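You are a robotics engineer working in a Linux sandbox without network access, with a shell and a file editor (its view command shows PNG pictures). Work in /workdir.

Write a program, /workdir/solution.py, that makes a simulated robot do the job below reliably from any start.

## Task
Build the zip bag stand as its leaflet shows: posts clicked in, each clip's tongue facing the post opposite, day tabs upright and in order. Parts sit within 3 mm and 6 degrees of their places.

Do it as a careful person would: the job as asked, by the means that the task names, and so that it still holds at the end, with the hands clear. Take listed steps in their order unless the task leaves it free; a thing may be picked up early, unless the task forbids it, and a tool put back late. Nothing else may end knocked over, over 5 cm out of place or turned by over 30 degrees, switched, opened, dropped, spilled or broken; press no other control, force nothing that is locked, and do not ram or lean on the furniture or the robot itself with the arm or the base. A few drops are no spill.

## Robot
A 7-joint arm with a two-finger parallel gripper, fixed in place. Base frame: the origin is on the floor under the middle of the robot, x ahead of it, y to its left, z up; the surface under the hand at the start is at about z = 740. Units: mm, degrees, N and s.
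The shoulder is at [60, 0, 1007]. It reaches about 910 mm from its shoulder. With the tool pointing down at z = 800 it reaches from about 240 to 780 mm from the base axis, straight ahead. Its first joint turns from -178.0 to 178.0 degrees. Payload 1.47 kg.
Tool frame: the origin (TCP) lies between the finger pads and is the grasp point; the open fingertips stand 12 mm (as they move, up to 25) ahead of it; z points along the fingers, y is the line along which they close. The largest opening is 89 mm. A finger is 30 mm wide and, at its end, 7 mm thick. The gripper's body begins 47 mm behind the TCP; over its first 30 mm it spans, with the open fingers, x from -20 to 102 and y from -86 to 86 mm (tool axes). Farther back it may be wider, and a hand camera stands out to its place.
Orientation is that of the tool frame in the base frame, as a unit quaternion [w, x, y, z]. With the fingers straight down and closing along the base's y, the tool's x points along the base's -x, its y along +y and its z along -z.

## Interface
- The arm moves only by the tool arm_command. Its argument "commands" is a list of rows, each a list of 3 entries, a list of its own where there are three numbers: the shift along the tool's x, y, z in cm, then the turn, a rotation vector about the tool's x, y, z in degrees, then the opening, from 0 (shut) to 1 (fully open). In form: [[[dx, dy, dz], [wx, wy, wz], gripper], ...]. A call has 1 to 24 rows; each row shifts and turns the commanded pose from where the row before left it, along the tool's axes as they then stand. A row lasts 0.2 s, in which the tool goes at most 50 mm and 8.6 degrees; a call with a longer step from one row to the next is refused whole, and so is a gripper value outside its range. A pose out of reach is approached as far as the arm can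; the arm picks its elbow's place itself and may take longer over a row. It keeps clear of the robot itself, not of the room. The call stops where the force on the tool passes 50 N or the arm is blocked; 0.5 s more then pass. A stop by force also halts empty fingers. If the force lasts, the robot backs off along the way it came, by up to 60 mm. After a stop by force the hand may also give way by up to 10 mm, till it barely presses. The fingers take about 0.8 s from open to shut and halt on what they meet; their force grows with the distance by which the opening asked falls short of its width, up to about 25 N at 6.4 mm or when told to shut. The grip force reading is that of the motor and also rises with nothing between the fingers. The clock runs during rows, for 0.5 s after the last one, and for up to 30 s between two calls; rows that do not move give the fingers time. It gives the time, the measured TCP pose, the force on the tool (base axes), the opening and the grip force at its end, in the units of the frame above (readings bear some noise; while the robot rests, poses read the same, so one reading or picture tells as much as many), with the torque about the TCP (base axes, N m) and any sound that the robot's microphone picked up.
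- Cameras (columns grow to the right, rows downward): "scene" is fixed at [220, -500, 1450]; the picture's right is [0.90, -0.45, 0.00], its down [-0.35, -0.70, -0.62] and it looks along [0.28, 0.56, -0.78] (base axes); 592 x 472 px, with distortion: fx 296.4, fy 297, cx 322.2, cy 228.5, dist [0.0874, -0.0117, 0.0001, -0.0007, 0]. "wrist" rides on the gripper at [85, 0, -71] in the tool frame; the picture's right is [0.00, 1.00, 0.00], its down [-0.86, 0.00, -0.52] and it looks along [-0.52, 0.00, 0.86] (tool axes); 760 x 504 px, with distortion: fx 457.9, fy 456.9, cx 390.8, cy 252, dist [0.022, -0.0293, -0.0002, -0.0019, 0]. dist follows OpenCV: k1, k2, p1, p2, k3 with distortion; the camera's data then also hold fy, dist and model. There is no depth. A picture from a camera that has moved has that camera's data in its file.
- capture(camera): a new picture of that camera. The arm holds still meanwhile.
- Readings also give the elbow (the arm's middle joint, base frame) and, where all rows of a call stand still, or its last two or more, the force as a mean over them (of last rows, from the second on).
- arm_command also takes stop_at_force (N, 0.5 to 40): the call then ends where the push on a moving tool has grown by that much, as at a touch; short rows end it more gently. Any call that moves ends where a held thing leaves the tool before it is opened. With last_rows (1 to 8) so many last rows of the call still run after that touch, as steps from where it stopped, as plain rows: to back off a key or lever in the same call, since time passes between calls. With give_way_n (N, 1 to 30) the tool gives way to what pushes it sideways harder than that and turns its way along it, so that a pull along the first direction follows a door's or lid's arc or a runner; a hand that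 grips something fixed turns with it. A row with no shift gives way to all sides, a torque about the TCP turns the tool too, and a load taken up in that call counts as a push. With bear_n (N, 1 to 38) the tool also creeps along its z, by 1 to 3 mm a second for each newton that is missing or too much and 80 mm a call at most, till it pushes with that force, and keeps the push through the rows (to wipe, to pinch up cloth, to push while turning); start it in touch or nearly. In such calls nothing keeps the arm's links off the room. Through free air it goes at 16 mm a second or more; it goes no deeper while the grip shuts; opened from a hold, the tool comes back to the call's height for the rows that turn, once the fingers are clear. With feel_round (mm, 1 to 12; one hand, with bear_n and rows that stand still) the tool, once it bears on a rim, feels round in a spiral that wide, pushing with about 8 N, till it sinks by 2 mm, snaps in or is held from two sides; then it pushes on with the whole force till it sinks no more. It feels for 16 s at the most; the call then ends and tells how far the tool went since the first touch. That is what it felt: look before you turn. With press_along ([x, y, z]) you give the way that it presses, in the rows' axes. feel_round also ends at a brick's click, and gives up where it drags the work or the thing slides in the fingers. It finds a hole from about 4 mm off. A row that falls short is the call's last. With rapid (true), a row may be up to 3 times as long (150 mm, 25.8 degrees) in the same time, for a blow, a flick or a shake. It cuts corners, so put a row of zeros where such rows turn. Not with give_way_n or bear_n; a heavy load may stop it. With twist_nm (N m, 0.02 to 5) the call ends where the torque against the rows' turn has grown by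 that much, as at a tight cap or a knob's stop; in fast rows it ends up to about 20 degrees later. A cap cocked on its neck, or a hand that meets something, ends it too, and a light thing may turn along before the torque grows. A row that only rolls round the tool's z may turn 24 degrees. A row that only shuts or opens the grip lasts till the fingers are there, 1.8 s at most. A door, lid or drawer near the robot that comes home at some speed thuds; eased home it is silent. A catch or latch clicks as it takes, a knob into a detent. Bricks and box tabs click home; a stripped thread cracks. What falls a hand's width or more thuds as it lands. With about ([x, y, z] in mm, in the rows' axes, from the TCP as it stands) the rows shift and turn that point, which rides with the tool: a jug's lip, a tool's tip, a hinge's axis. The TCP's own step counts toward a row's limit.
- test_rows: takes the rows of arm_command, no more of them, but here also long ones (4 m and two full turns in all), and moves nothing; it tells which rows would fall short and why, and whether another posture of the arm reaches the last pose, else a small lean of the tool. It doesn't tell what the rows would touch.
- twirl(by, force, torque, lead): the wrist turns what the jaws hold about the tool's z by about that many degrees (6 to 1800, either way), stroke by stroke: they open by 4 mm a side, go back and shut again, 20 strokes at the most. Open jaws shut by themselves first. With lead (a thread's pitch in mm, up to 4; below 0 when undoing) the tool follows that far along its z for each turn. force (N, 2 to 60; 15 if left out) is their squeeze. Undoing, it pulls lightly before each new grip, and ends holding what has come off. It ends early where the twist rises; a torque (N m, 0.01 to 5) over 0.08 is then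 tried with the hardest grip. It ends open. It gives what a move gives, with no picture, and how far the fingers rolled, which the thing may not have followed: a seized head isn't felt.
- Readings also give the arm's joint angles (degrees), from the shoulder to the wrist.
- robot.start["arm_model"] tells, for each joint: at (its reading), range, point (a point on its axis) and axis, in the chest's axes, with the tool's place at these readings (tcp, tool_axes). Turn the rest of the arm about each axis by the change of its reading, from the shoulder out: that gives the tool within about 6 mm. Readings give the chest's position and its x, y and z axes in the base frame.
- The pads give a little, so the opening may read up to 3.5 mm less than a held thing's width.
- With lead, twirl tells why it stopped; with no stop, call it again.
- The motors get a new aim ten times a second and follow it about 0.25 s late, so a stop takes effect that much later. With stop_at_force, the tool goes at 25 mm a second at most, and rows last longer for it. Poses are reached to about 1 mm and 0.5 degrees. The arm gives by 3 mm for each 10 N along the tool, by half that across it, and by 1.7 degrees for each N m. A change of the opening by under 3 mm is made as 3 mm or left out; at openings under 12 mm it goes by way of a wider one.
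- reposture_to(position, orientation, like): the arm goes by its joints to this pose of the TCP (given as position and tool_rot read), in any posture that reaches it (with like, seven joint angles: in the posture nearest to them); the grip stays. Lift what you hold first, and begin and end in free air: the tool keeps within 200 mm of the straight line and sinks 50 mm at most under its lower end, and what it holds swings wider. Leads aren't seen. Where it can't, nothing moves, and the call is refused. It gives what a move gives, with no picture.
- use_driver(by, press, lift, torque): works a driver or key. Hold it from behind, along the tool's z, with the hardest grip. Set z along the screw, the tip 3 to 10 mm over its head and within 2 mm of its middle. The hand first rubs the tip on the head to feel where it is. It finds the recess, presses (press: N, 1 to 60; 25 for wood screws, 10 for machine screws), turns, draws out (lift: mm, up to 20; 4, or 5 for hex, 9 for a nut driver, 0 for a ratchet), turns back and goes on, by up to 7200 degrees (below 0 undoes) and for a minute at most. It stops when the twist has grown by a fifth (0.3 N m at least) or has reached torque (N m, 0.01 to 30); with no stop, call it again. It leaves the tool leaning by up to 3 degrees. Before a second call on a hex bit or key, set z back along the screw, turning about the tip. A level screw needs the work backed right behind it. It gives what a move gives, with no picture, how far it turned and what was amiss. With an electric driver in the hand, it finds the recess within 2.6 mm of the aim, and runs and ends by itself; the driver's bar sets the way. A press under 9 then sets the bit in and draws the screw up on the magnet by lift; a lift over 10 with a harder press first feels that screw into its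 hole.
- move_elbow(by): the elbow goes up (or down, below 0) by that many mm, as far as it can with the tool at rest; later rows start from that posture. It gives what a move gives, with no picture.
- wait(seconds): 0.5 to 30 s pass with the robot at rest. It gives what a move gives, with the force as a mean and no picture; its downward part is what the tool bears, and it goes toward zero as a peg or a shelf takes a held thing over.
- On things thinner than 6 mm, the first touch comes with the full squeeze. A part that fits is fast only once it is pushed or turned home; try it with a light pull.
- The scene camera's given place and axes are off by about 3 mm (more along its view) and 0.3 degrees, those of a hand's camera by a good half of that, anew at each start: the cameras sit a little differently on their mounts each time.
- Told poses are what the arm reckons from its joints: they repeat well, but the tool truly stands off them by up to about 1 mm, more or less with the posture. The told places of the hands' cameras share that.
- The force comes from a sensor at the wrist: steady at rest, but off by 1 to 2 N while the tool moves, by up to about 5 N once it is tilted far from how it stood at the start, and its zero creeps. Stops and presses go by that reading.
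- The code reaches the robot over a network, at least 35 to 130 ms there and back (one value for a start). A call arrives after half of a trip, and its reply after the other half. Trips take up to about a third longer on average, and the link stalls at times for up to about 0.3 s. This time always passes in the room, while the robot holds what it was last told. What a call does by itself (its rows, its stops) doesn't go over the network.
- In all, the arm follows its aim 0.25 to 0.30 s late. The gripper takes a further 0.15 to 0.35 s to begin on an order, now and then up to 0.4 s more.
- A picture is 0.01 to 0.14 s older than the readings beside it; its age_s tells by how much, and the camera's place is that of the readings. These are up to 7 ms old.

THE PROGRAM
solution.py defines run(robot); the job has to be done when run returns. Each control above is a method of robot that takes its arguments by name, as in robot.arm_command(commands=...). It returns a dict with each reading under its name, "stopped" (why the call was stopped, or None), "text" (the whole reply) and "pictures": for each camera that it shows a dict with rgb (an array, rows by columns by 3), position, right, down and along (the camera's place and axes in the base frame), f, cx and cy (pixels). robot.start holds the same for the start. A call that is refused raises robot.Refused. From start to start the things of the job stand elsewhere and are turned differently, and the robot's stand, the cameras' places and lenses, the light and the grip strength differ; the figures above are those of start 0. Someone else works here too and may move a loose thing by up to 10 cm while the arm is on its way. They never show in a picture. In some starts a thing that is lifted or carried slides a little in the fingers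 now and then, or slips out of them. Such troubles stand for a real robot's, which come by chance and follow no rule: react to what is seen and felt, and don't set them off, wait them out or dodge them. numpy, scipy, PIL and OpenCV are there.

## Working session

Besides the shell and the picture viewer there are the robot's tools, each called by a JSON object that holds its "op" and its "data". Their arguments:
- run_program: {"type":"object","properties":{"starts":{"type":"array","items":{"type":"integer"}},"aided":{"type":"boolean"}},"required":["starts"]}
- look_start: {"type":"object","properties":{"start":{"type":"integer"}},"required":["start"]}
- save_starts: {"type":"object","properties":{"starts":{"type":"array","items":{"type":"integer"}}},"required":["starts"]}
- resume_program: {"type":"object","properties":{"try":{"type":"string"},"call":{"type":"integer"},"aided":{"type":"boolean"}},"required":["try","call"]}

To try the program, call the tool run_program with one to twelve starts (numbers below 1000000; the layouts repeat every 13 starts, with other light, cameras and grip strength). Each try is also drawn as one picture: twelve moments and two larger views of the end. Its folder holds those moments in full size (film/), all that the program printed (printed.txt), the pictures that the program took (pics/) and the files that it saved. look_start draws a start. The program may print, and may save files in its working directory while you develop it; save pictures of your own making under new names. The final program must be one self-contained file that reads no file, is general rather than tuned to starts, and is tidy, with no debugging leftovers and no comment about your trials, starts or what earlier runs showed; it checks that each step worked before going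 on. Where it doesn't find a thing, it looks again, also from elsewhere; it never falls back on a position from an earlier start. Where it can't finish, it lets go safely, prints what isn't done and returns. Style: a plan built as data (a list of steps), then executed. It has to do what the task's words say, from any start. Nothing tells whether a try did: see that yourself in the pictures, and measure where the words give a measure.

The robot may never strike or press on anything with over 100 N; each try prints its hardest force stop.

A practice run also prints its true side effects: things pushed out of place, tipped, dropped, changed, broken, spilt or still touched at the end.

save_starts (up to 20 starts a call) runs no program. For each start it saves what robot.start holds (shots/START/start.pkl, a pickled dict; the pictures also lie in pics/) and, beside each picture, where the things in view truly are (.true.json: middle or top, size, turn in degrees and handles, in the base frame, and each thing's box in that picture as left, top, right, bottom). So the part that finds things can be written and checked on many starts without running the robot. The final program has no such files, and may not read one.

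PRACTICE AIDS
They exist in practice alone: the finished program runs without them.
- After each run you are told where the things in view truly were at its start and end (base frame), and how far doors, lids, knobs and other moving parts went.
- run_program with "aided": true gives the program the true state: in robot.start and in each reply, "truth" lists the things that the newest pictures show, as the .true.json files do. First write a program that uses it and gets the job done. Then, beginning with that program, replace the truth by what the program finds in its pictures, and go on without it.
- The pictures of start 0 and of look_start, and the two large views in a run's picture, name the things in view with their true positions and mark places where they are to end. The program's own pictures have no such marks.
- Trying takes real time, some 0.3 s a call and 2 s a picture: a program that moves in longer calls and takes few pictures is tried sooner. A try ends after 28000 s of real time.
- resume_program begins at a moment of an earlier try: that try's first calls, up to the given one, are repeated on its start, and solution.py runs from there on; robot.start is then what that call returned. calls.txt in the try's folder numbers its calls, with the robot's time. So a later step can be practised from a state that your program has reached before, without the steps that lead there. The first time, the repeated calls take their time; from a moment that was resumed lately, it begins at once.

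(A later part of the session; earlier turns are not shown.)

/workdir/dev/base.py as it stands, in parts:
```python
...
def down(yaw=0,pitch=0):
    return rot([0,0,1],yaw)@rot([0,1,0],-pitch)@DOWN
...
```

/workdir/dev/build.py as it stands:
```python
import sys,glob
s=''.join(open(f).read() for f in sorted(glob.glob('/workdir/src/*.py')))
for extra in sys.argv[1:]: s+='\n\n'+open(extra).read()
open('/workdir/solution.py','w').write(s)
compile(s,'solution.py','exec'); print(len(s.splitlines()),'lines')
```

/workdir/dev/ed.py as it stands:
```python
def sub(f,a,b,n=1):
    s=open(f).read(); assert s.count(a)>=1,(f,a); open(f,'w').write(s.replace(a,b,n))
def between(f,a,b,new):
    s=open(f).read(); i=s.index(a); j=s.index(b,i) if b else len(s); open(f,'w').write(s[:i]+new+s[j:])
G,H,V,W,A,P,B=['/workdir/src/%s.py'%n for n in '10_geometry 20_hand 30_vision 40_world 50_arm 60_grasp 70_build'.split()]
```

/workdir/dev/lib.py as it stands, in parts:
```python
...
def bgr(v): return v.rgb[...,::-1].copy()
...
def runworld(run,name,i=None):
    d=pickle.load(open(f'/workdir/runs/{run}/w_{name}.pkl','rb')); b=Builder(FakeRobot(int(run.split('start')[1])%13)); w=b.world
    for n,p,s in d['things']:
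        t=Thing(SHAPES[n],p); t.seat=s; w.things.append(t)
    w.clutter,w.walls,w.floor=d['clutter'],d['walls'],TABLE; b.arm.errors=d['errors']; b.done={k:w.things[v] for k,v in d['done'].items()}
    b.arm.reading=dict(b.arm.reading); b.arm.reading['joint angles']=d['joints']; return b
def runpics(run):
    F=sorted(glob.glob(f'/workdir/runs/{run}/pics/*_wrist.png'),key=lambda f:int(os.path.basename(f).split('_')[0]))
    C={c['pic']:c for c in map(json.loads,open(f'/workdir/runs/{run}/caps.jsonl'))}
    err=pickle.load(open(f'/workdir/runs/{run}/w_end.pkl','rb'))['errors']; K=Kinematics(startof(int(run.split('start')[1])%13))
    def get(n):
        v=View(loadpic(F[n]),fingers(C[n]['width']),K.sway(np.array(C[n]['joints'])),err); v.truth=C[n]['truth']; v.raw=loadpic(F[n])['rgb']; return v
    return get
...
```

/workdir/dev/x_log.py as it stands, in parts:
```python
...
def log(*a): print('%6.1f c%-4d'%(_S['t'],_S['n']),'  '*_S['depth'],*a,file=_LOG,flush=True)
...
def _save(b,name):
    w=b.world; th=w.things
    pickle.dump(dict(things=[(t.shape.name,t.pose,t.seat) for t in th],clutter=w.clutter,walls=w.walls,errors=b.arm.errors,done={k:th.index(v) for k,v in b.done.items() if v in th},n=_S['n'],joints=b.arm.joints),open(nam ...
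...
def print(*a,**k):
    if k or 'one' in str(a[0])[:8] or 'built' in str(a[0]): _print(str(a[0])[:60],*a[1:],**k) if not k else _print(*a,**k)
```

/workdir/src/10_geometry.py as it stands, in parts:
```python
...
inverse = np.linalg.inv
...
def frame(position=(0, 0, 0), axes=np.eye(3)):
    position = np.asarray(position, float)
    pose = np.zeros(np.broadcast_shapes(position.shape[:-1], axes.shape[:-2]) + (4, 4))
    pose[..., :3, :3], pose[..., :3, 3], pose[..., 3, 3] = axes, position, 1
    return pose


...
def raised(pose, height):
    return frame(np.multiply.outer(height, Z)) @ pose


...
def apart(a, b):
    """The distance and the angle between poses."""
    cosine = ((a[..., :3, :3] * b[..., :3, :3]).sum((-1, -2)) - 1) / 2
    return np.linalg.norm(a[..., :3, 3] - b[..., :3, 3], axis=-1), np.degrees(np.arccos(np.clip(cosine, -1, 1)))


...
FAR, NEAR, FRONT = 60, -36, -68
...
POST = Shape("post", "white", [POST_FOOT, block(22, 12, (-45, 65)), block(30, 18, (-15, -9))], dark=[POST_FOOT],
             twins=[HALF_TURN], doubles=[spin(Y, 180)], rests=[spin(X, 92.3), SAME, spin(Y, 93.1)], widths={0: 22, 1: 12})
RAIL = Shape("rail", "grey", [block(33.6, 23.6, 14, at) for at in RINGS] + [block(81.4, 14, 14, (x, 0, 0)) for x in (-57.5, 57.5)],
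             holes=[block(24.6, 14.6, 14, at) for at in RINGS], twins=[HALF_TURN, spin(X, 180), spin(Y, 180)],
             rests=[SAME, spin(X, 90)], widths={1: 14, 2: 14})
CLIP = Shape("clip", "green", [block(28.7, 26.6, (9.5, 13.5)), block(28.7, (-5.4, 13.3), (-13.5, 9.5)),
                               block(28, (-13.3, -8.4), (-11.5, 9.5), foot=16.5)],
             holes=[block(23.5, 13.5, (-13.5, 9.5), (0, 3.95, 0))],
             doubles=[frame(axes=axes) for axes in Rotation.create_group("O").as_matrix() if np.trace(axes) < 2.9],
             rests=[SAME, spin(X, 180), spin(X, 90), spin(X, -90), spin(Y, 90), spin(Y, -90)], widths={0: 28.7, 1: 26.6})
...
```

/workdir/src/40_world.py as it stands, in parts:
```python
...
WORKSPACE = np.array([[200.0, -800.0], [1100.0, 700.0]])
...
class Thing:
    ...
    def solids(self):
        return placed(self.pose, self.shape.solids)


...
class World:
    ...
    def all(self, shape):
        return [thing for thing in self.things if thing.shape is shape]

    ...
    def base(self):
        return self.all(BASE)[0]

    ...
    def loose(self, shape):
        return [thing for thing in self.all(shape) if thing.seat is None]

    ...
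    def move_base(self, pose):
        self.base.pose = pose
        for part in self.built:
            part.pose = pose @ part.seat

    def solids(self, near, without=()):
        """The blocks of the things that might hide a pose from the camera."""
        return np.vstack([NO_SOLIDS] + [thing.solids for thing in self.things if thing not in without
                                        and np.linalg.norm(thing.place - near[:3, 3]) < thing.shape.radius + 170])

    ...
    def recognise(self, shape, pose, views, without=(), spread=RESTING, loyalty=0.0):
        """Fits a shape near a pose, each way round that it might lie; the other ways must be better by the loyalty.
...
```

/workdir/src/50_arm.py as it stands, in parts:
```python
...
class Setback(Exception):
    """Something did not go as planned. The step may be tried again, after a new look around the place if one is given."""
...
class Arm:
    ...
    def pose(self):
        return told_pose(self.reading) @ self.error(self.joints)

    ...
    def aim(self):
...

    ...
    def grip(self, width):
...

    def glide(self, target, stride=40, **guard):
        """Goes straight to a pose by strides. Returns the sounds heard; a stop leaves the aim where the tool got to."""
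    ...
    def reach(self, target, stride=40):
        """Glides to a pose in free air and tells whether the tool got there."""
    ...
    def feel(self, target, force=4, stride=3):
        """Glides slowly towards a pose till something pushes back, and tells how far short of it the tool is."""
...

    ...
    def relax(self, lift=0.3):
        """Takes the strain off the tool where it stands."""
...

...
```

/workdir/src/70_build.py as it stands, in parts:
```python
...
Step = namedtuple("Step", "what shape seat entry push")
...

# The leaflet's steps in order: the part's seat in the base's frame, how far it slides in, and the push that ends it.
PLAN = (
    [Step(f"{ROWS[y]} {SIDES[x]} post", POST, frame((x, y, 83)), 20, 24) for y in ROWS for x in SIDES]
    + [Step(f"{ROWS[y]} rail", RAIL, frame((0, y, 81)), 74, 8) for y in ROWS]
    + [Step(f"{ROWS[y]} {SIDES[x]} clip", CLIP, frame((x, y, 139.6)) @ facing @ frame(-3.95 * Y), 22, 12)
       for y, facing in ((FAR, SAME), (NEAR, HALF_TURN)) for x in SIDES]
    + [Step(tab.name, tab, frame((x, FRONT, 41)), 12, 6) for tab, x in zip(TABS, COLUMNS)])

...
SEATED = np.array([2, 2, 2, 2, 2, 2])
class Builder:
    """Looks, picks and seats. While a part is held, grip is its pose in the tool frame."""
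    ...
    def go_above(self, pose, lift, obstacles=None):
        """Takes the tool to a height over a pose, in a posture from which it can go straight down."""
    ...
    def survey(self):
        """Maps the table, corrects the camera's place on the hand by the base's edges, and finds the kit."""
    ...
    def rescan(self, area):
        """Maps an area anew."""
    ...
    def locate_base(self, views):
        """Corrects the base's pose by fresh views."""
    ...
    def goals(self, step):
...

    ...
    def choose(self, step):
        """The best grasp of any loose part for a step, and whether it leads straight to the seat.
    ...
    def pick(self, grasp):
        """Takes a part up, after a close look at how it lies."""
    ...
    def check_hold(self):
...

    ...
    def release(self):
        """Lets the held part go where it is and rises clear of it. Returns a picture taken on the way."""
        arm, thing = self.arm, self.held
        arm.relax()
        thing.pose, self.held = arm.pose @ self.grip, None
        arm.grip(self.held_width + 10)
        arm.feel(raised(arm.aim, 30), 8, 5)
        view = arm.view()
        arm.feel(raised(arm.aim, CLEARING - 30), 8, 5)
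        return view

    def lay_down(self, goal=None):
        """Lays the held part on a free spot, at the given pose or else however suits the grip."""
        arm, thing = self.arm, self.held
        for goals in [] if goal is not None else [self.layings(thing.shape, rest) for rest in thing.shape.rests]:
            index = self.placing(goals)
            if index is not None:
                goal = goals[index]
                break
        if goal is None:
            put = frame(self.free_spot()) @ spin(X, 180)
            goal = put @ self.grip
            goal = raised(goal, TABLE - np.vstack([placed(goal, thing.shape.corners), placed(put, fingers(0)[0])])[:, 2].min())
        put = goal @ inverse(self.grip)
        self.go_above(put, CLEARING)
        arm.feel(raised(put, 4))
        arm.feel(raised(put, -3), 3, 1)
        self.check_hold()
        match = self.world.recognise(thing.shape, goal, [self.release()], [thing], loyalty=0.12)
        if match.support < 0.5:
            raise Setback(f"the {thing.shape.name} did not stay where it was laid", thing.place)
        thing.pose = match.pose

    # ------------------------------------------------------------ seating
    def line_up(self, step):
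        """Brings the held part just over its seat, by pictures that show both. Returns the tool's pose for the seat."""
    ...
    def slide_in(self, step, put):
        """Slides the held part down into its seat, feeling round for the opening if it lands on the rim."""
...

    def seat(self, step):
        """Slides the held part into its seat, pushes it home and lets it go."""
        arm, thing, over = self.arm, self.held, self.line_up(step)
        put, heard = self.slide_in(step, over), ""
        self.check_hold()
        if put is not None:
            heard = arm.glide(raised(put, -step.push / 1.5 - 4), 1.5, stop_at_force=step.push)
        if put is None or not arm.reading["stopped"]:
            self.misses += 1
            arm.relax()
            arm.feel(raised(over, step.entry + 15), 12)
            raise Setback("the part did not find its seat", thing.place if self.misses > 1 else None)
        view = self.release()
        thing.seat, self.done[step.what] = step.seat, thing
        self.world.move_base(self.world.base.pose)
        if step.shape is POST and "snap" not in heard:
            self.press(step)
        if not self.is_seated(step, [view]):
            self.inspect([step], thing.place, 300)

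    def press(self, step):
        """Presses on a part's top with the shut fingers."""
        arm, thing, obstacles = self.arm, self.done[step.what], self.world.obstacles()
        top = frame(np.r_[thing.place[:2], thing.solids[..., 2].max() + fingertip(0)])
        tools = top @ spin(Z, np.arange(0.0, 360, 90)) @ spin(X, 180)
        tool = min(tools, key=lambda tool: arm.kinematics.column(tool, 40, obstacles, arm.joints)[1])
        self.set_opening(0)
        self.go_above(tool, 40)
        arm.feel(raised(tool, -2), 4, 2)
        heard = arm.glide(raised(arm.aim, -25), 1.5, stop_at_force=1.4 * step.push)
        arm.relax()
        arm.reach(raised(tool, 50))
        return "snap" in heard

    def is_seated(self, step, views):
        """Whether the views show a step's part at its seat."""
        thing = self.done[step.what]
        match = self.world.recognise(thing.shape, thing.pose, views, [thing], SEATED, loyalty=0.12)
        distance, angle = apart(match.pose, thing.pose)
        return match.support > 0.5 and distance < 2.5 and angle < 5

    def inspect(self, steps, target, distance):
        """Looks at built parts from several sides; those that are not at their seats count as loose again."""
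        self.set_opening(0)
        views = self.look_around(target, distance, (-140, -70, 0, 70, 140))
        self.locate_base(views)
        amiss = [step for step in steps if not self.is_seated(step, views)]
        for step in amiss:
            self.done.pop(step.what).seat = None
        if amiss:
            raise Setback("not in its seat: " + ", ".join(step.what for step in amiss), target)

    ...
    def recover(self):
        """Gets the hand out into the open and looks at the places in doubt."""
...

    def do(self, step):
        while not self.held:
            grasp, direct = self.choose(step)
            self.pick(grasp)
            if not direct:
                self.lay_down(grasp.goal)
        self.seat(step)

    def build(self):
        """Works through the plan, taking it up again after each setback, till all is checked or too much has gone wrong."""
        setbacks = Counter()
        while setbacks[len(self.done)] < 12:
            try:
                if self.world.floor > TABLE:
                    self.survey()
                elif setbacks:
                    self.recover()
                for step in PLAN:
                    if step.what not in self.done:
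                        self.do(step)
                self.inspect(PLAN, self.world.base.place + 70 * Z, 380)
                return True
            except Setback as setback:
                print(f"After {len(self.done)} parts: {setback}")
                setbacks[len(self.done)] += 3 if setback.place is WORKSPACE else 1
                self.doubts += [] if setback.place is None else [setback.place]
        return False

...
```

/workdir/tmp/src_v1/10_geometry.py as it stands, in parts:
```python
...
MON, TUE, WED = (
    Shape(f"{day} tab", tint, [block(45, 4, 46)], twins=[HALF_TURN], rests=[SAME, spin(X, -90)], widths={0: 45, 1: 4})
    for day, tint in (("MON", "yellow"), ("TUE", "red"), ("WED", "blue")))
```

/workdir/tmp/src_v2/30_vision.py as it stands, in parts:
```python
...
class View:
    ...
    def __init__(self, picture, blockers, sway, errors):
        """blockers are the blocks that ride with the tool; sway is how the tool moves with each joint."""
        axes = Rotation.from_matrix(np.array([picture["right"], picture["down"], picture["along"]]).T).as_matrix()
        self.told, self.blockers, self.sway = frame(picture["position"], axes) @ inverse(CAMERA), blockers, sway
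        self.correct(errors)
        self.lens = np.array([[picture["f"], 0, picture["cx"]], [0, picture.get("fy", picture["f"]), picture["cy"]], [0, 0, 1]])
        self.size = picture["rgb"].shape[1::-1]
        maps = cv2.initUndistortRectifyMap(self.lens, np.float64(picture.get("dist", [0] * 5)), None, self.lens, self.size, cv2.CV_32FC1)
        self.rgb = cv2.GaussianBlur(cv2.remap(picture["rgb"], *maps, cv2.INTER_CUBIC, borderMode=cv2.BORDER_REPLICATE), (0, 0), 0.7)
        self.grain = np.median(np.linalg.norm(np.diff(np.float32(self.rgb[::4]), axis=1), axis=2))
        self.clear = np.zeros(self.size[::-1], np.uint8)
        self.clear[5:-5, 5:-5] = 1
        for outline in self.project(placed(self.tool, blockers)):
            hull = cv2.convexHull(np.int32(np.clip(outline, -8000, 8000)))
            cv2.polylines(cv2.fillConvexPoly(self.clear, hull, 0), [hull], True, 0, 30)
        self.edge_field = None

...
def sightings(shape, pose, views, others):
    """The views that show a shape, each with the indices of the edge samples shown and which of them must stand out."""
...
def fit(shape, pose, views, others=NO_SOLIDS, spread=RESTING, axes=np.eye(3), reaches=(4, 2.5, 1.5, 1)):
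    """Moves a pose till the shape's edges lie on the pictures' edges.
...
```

```bash
cd /workdir/dev; for r in 011_start0 012_start0 013_start1; do ls ../runs/$r/pics | wc -l; wc -l ../runs/$r/caps.jsonl; tail -n1 ../runs/$r/caps.jsonl | cut -c1-30; ls ../runs/$r/pics | sort -n | tail -n 3; done; sed -i 's/^        v=get(c\[.pic.\])/        try: v=get(c["pic"])\n        except IndexError: continue/' t30.py; python3 t30.py | cut -c1-200 | sed 's/np.float64//g' | head -70
```

```text
182
542 ../runs/011_start0/caps.jsonl
{"pic": 542, "joints": [29.1, 
381_wrist.png
392_wrist.json
392_wrist.png
258
127 ../runs/012_start0/caps.jsonl
{"pic": 127, "joints": [-16.6,
651_wrist.png
653_wrist.json
653_wrist.png
304
150 ../runs/013_start1/caps.jsonl
{"pic": 150, "joints": [1.4, -
746_wrist.png
748_wrist.json
748_wrist.png
012_start0 116 55 MON tab 6 [ 1.3  0.1 -0.1] [(0.91), (0.91), (0.24)] [1.6 1.1] [(0.91), (0.91), (0.1)] [1.9 0.2]
012_start0 120 55 TUE tab 0 [ 0.7  1.2 -0.4] [(0.88), (0.87), (0.74)] [0.7 0.4] [(0.88), (0.35), (0.72)] [0.6 0.1]
012_start0 121 59 MON tab 8 [ 2.3 -0.1 -0.7] [0.0, 0.0, 0.0] [0. 0.] [0.0, 0.0, 0.0] [0. 0.]
012_start0 124 55 WED tab 8 [ 1.8  0.2 -0.3] [(0.87), (0.88), (0.42)] [1.8 0.5] [(0.81), (0.88), (0.33)] [2.2 8. ]
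013_start1 136 55 MON tab 0 [-1.4  1.3 -1.2] [(0.86), (0.89), (0.82)] [1.  0.2] [(0.91), (0.3), (0.72)] [1.1 0. ]
013_start1 140 55 TUE tab 0 [-0.3  1.4 -0.7] [(0.88), (0.88), (0.8)] [0.6 0.5] [(0.91), (0.31), (0.7)] [0.4 0.2]
013_start1 145 55 WED tab 0 [ 0.3  1.  -0.8] [(0.86), (0.88), (0.78)] [0.6 0.4] [(0.86), (0.37), (0.44)] [0.2 0. ]
013_start1 146 0 MON tab 0 [-1.8  1.3 -0.8] [(0.9), (0.17), (0.36)] [0.7 0.1] [(0.9), (0.09), (0.34)] [0.7 0.1]
013_start1 146 0 TUE tab 0 [-1.5  1.3 -0.8] [(0.88), (0.2), (0.24)] [0.5 0.8] [(0.88), (0.06), (0.24)] [0.4 0.7]
013_start1 146 0 WED tab 0 [-1.3  1.3 -0.8] [(0.87), (0.37), (0.63)] [0.6 0.3] [(0.87), (0.34), (0.61)] [0.5 0.1]
013_start1 147 0 MON tab 0 [-0.9  1.7 -0.5] [0.0, 0.0, 0.0] [0. 0.] [0.0, 0.0, 0.0] [0. 0.]
013_start1 147 0 TUE tab 0 [-1.   1.7 -0.5] [(0.81), (0.69), (0.26)] [0.3 0.4] [(0.84), (0.61), (0.09)] [0.3 0.3]
013_start1 147 0 WED tab 0 [-1.2  1.7 -0.5] [(0.6), (0.8), (0.28)] [0. 0.] [(0.65), (0.57), (0.24)] [0. 0.]
013_start1 148 0 MON tab 0 [-1.2  1.5 -0.2] [(0.79), (0.81), (0.85)] [2.5 6.9] [(0.79), (0.14), (0.07)] [0.3 0.1]
013_start1 148 0 TUE tab 0 [-1.1  1.5 -0.2] [0.0, 0.0, 0.0] [0. 0.] [0.0, 0.0, 0.0] [0. 0.]
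013_start1 148 0 WED tab 0 [-1.   1.5 -0.2] [(0.54), (0.69), (0.0)] [2.1 7.6] [(0.62), (0.0), (0.07)] [0.1 0. ]
013_start1 149 0 MON tab 0 [-1.3  1.  -0.4] [(0.8), (0.55), (0.28)] [0.4 0.5] [(0.8), (0.55), (0.32)] [0.3 0.2]
013_start1 149 0 TUE tab 0 [-0.9  1.  -0.4] [(0.76), (0.64), (0.28)] [0.4 0.7] [(0.76), (0.62), (0.24)] [0.3 0.5]
013_start1 149 0 WED tab 0 [-0.5  1.  -0.4] [0.0, 0.0, 0.0] [0. 0.] [0.0, 0.0, 0.0] [0. 0.]
013_start1 150 0 MON tab 0 [-1.7  1.6 -0.8] [(0.89), (0.37), (0.43)] [0.5 0.4] [(0.91), (0.36), (0.34)] [0.5 0.1]
013_start1 150 0 TUE tab 0 [-1.6  1.6 -0.8] [(0.84), (0.22), (0.27)] [0.6 0.4] [(0.84), (0.14), (0.25)] [0.5 0.3]
013_start1 150 0 WED tab 0 [-1.5  1.6 -0.8] [(0.81), (0.21), (0.48)] [0.5 0.4] [(0.84), (0.11), (0.52)] [0.5 0.2]
```

```bash
cd /workdir/dev; cat > t30.py <<'E'
from lib import *
for run,pics in [('012_start0',[125,126,127]),('013_start1',range(146,151))]:
    get=runpics(run); b=runworld(run,'end'); w=b.world; V=[get(n) for n in pics]; b.locate_base(V)
    for step in PLAN[14:]:
        t=b.done.get(step.what); out=[]
        for sp in (SEATED,np.array([1,1,.3,.3,.3,1.5]),np.array([1,.4,.2,.3,.3,1.5])):
            out.append([float(round(fit(t.shape,t.pose@d,V,w.solids(t.pose,[t]),sp,t.pose[:3,:3]).support,2)) for d in t.shape.doubles])
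        print(run,step.what,*out,[len(sightings(t.shape,t.pose,V,w.solids(t.pose,[t])))])
    if run[:3]=='012': cv2.imwrite('../tmp/a.png',np.vstack([np.hstack([bgr(v) for v in V[:2]]),np.hstack([bgr(V[2]),bgr(get(124))])]))
E
python3 t30.py; tail -n 32 ../runs/012_start0/log.txt | cut -c1-150 | head -12
```

```text
1074.8 c562     pick 
1077.2 c563       grip -> 59.0: 58.8 F[ 0.9 -0.6  1. ]
1081.6 c566       recognise -> pic 121 WED tab sup 0.86 d[-0.12, -0.05, -0.03] r[0.0, -0.0, 0.1]
1087.8 c568       glide -> short [-1.  -0.   0.9] F[-0.1  0.  -0.3] w58.8 {'stop_at_force': 4}  
1089.7 c569       glide -> short [-1.  -0.   0.6] F[-0.2  0.  -0.3] w58.8 {'stop_at_force': 4}  
1091.6 c570       grip -> 0.0: 44.7 F[-0.3  0.3  2.2]
1091.6 c570       lift 
1095.4 c571         glide -> short [-0.9 -0.6  0.9] F[ 0.   0.1 -0.3] w44.7 {'stop_at_force': 10}  
1095.4 c572       measure_grip -> pic 122 sup 0.90 d[-1.72, 0.16, 0.58] r[0.1, -1.2, -0.1]
1095.4 c572     seat 
1095.4 c572       line_up 
1107.7 c577         glide -> short [ 0.1 -0.5 -0. ] F[ 0.3 -0.4  0.1] w44.7 {'stop_at_force': 4}  Traceback (most recent call last):
  File "/workdir/dev/t30.py", line 3, in <module>
    get=runpics(run); b=runworld(run,'end'); w=b.world; V=[get(n) for n in pics]; b.locate_base(V)
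                                                                                  ~~~~~~~~~~~~~^^^
  File "/workdir/src/70_build.py", line 149, in locate_base
    raise Setback("the base is not where it was seen", world.base.place)
lib.Setback: the base is not where it was seen
```

View /workdir/tmp/a.png

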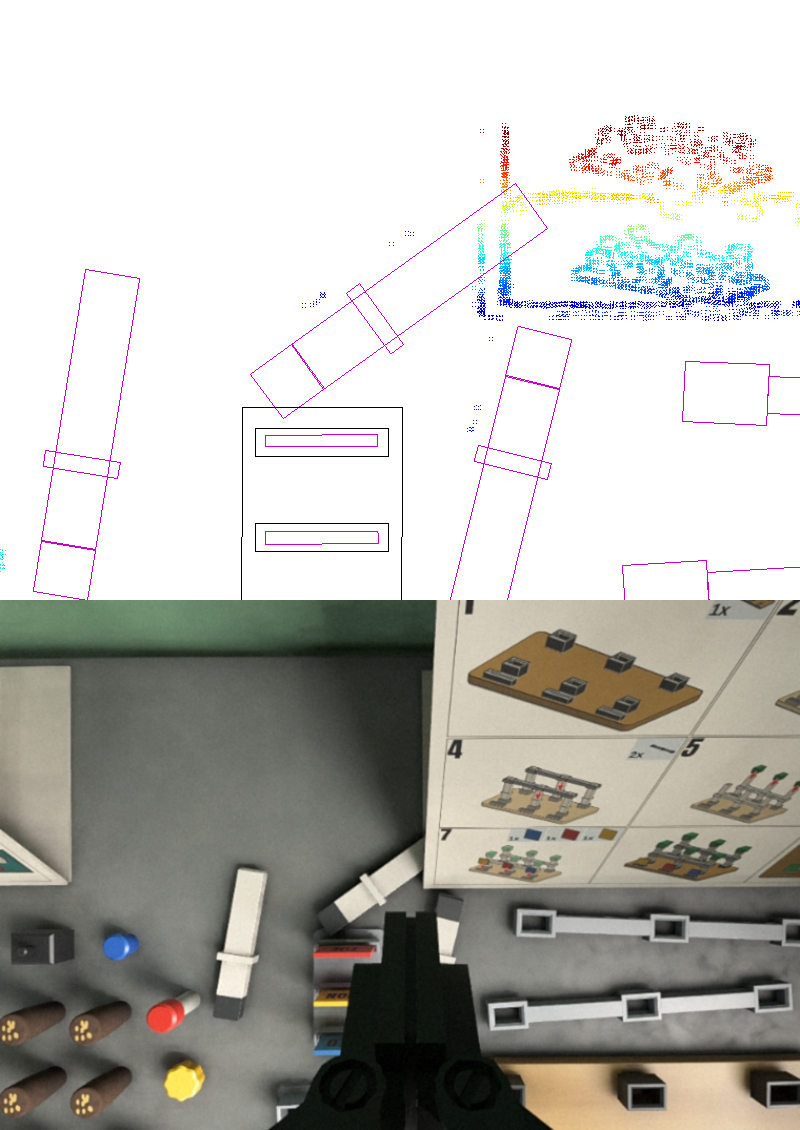

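```bash
cd /workdir/dev; tail -n 14 ../runs/012_start0/log.txt | cut -c1-150; sed -i 's/; b.locate_base(V)/; m=fit(Assembly(w.built),w.base.pose,V,NO_SOLIDS,STANDING,reaches=(4,3,2,1.2,.8,.6)); print(m.support,apart(m.pose,w.base.pose)); w.move_base(m.pose)/' t30.py; python3 t30.py
```

```text
1119.0 c584       glide -> short [-0.1 -0.   0.1] F[ 0.2 -0.5  0.4] w44.7 {'stop_at_force': 5}  
1122.0 c585       glide -> short [ -0.7   0.5 -21.3] F[ 0.2 -0.1  1.3] w44.7 {'stop_at_force': 24} STOP stopped in row 12: the force on the tool chang
1122.0 c585       release 
1124.4 c587         grip -> 54.7: 54.8 F[ 0.4 -0.4  0.5]
1126.4 c588         glide -> short [-0.8  0.3 -0.5] F[ 0.3 -0.4  0.6] w54.8 {'stop_at_force': 8}  
1130.1 c590         glide -> short [-0.3  0.6  0.5] F[ 0.4 -0.2  0.7] w54.8 {'stop_at_force': 8}  
1130.1 c590       is_seated -> WED tab True sup 0.89 d[1.78, -0.19, -0.55] r[-0.1, 0.5, -0.0]
1130.1 c590   inspect 
1132.0 c591     grip -> 0.0: 28.8 F[ 0.3 -0.3  0.6]
1133.4 c592     reposture_to None the held thing left the tool; the commanded pose is now the measured one
1141.5 c598       !! locate_base SETBACK the base is not where it was seen
1141.5 c598   withdraw 
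1147.4 c600     grip -> 88.8: 88.8 F[ 0.1 -0.2  0.2]
1147.4 c600   END cpu 71 rss 351
0.24450787376585692 (np.float64(1.9413933755226005), np.float64(0.7823073744418468))
012_start0 MON tab [0.3, 0.17, 0.31] [0.3, 0.13, 0.25] [0.31, 0.12, 0.24] [2]
012_start0 TUE tab [0.28, 0.22, 0.24] [0.25, 0.25, 0.23] [0.27, 0.1, 0.17] [3]
012_start0 WED tab [0.0, 0.11, 0.17] [0.02, 0.11, 0.17] [0.02, 0.02, 0.16] [2]
0.7380458224384824 (np.float64(0.03492070530451543), np.float64(0.017719670300031992))
013_start1 MON tab [0.92, 0.44, 0.42] [0.91, 0.48, 0.37] [0.91, 0.28, 0.37] [4]
013_start1 TUE tab [0.87, 0.37, 0.26] [0.86, 0.39, 0.26] [0.87, 0.2, 0.21] [4]
013_start1 WED tab [0.83, 0.35, 0.46] [0.83, 0.37, 0.46] [0.83, 0.2, 0.38] [4]
```

View /workdir/tmp/a.png

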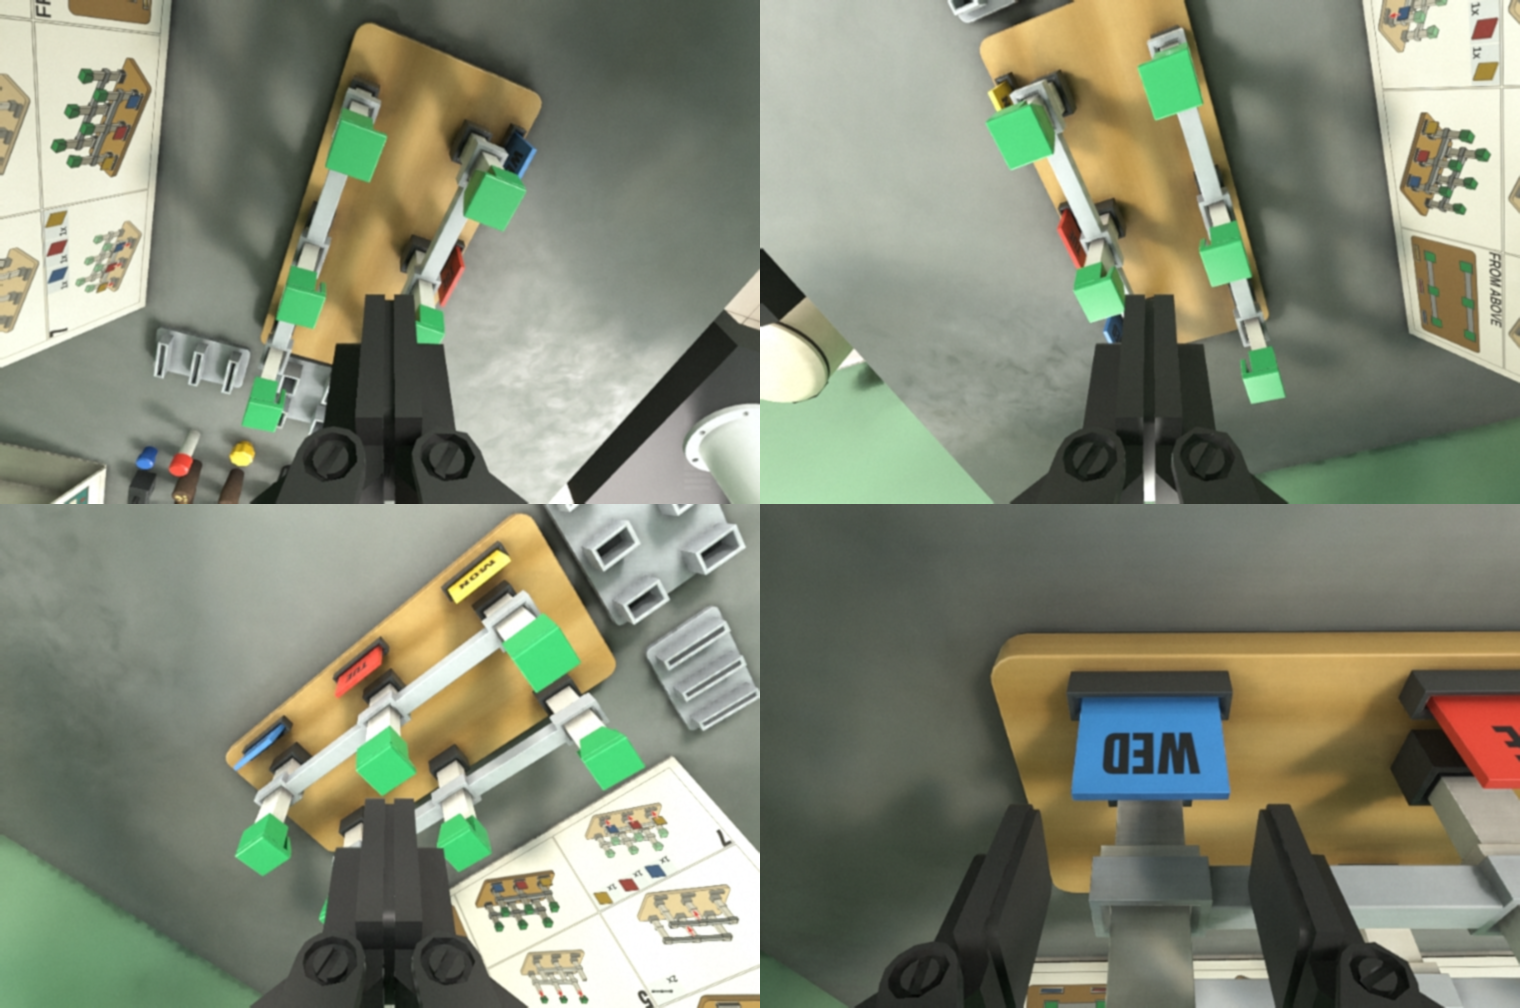

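```bash
cd /workdir/dev; python3 - <<'E'
from ed import *
sub(B,'Step(tab.name, tab, frame((x, FRONT, 41)), 12, 6)','Step(tab.name, tab, frame((x, FRONT, 41)), 12, 0)')
sub(B,"how far it slides in, and the push that ends it.","how far it slides in, and the push that ends it.\n# A tab stands loose in its slot, so it is only set down.")
sub(B,'''        arm.relax()
        thing.pose, self.held = arm.pose @ self.grip, None
''','''        thing.pose, self.held = arm.pose @ self.grip, None
''')
sub(B,'''        arm.feel(raised(put, -3), 3, 1)
        self.check_hold()
        match = self.world.recognise(thing.shape, goal, [self.release()], [thing], loyalty=0.12)
        if match.support < 0.5:
            raise Setback(f"the {thing.shape.name} did not stay where it was laid", thing.place)
        thing.pose = match.pose
''','''        arm.feel(raised(put, -3), 2, 0.7)
        self.check_hold()
        view = self.release()
        match = self.world.recognise(thing.shape, goal, [view], [thing], loyalty=0.12)
        if match.support < 0.5:
            raise Setback(f"the {thing.shape.name} is not seen where it was laid", thing.place)
        thing.pose = match.pose
''')
between(B,'    def seat(','    def press','''    def seat(self, step):
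        """Slides the held part into its seat, pushes it home and lets it go. One that jams is drawn out, if it comes freely."""
        arm, thing, over = self.arm, self.held, self.line_up(step)
        put = self.slide_in(step, over)
        self.check_hold()
        if put is None:
            self.misses += 1
            arm.relax()
            if arm.feel(raised(over, step.entry + 15), 7, 2) < 16:
                raise Setback("the part did not find its seat", thing.place if self.misses > 1 else None)
            put = raised(arm.aim, over[2, 3] - arm.aim[2, 3])
        if step.push:
            heard = arm.glide(raised(put, -step.push - 2), 1.5, stop_at_force=step.push)
            arm.relax()
        else:
            heard = arm.glide(raised(put, -2), 0.5, stop_at_force=1.5)
        self.check_hold()
        view = self.release()
        self.count_in(step, thing, "snap" in heard)
        if not self.is_seated(step, [view]):
            self.inspect([step], thing.place, 300)

    def count_in(self, step, thing, clicked):
        """Counts a part as built in. A post that was not heard to click is pressed first."""
        thing.seat, self.done[step.what] = step.seat, thing
        self.world.move_base(self.world.base.pose)
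        if step.shape is POST and not clicked:
            self.press(step)

''')
sub(B,'''        heard = arm.glide(raised(arm.aim, -25), 1.5, stop_at_force=1.4 * step.push)
        arm.relax()
        arm.reach(raised(tool, 50))
        return "snap" in heard
''','''        arm.glide(raised(arm.aim, -25), 1.5, stop_at_force=1.4 * step.push)
        arm.relax()
        arm.reach(raised(tool, 50))
''')
between(B,'    def is_seated','    def inspect','''    def sits(self, step, pose):
        """Whether a pose is that of a step's seat, as nearly as pictures can tell."""
        shift = pose[:3, 3] - self.goals(step)[0, :3, 3]
        return np.hypot(*shift[:2]) < 4 and -5 < shift[2] < 2.5 and apart(pose, self.goals(step))[1].min() < 6

    def is_seated(self, step, views):
        """Whether the views show a step's part at its seat."""
        thing = self.done[step.what]
        match = self.world.recognise(thing.shape, thing.pose, views, [thing], SEATED, loyalty=0.12)
        return match.support > 0.5 and self.sits(step, match.pose)

''')
between(B,'    def do(','    def build','''    def do(self, step):
        """Does a step, unless a part is found to be in its seat after all."""
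        for thing in self.world.loose(step.shape):
            if not self.held and self.sits(step, thing.pose):
                return self.count_in(step, thing, False)
        while not self.held:
            grasp, direct = self.choose(step)
            self.pick(grasp)
            if not direct:
                self.lay_down(grasp.goal)
        self.seat(step)

''')
E
cat > x_drop.py <<'E'
import os
_start=int(os.path.basename(os.getcwd()).split('start')[1]); _rng=np.random.default_rng(_start)
def _dump(b,tag,shape,p0,p1,area):
    _save(b,'w_%s.pkl'%tag)
    print(json.dumps(dict(tag=tag,shape=shape.name,p0=p0,p1=p1,area=area.tolist())),file=open('drops.jsonl','a'))
def _dropjob(b):
    b.survey(); w=b.world; arm=b.arm
    for step in PLAN[:_start%4]:
        try: b.do(step)
        except Setback as e: b.doubts+=[] if e.place is None else [e.place]; b.recover()
    order=[CLIP,MON,POST,CLIP,RAIL,TUE,CLIP,POST,WED,CLIP,RAIL,POST,CLIP]; used=[]
    for k,shape in enumerate(order):
        try:
            step=[s for s in PLAN if s.shape is shape and s.what not in b.done][0]
            g,direct=b.choose(step); b.pick(g); used.append(g.thing)
            put=b.goals(step)[0]@inverse(b.grip) if not direct else g.goal@g.hold
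            if not direct: put=g.goal@g.hold
            s=_rng.uniform(0,1); here=arm.aim; T=(put if _rng.random()<.5 else here).copy(); T[:3,3]=here[:3,3]*(1-s)+s*(put[:3,3]+100*Z)
            try: b.go_above(T,0)
            except NoWay: pass
            log('INJECT drop',shape.name,arm.pose[:3,3].round()); arm.grip(b.held_width+12); w.things.remove(b.held); b.held=None
            area=arm.pose[:2,3]+[[-165],[165]]; _save(b,'w_d%d.pkl'%k); p0=_S['pic']+1
            b.rescan(area)
            print(json.dumps(dict(k=k,shape=shape.name,p0=p0,p1=_S['pic'],area=area.tolist())),file=open('drops.jsonl','a'))
        except Setback as e:
            log('exp setback',e)
            if b.held: arm.grip(b.held_width+12); w.things.remove(b.held); b.held=None
            if e.place is not None and e.place is not WORKSPACE: b.doubts=[e.place]; b.recover()
    return True
if _start%26<13: Builder.build=_dropjob
E
cd ..; python3 dev/build.py dev/x_log.py dev/x_drop.py
```

```text
1788 lines
```

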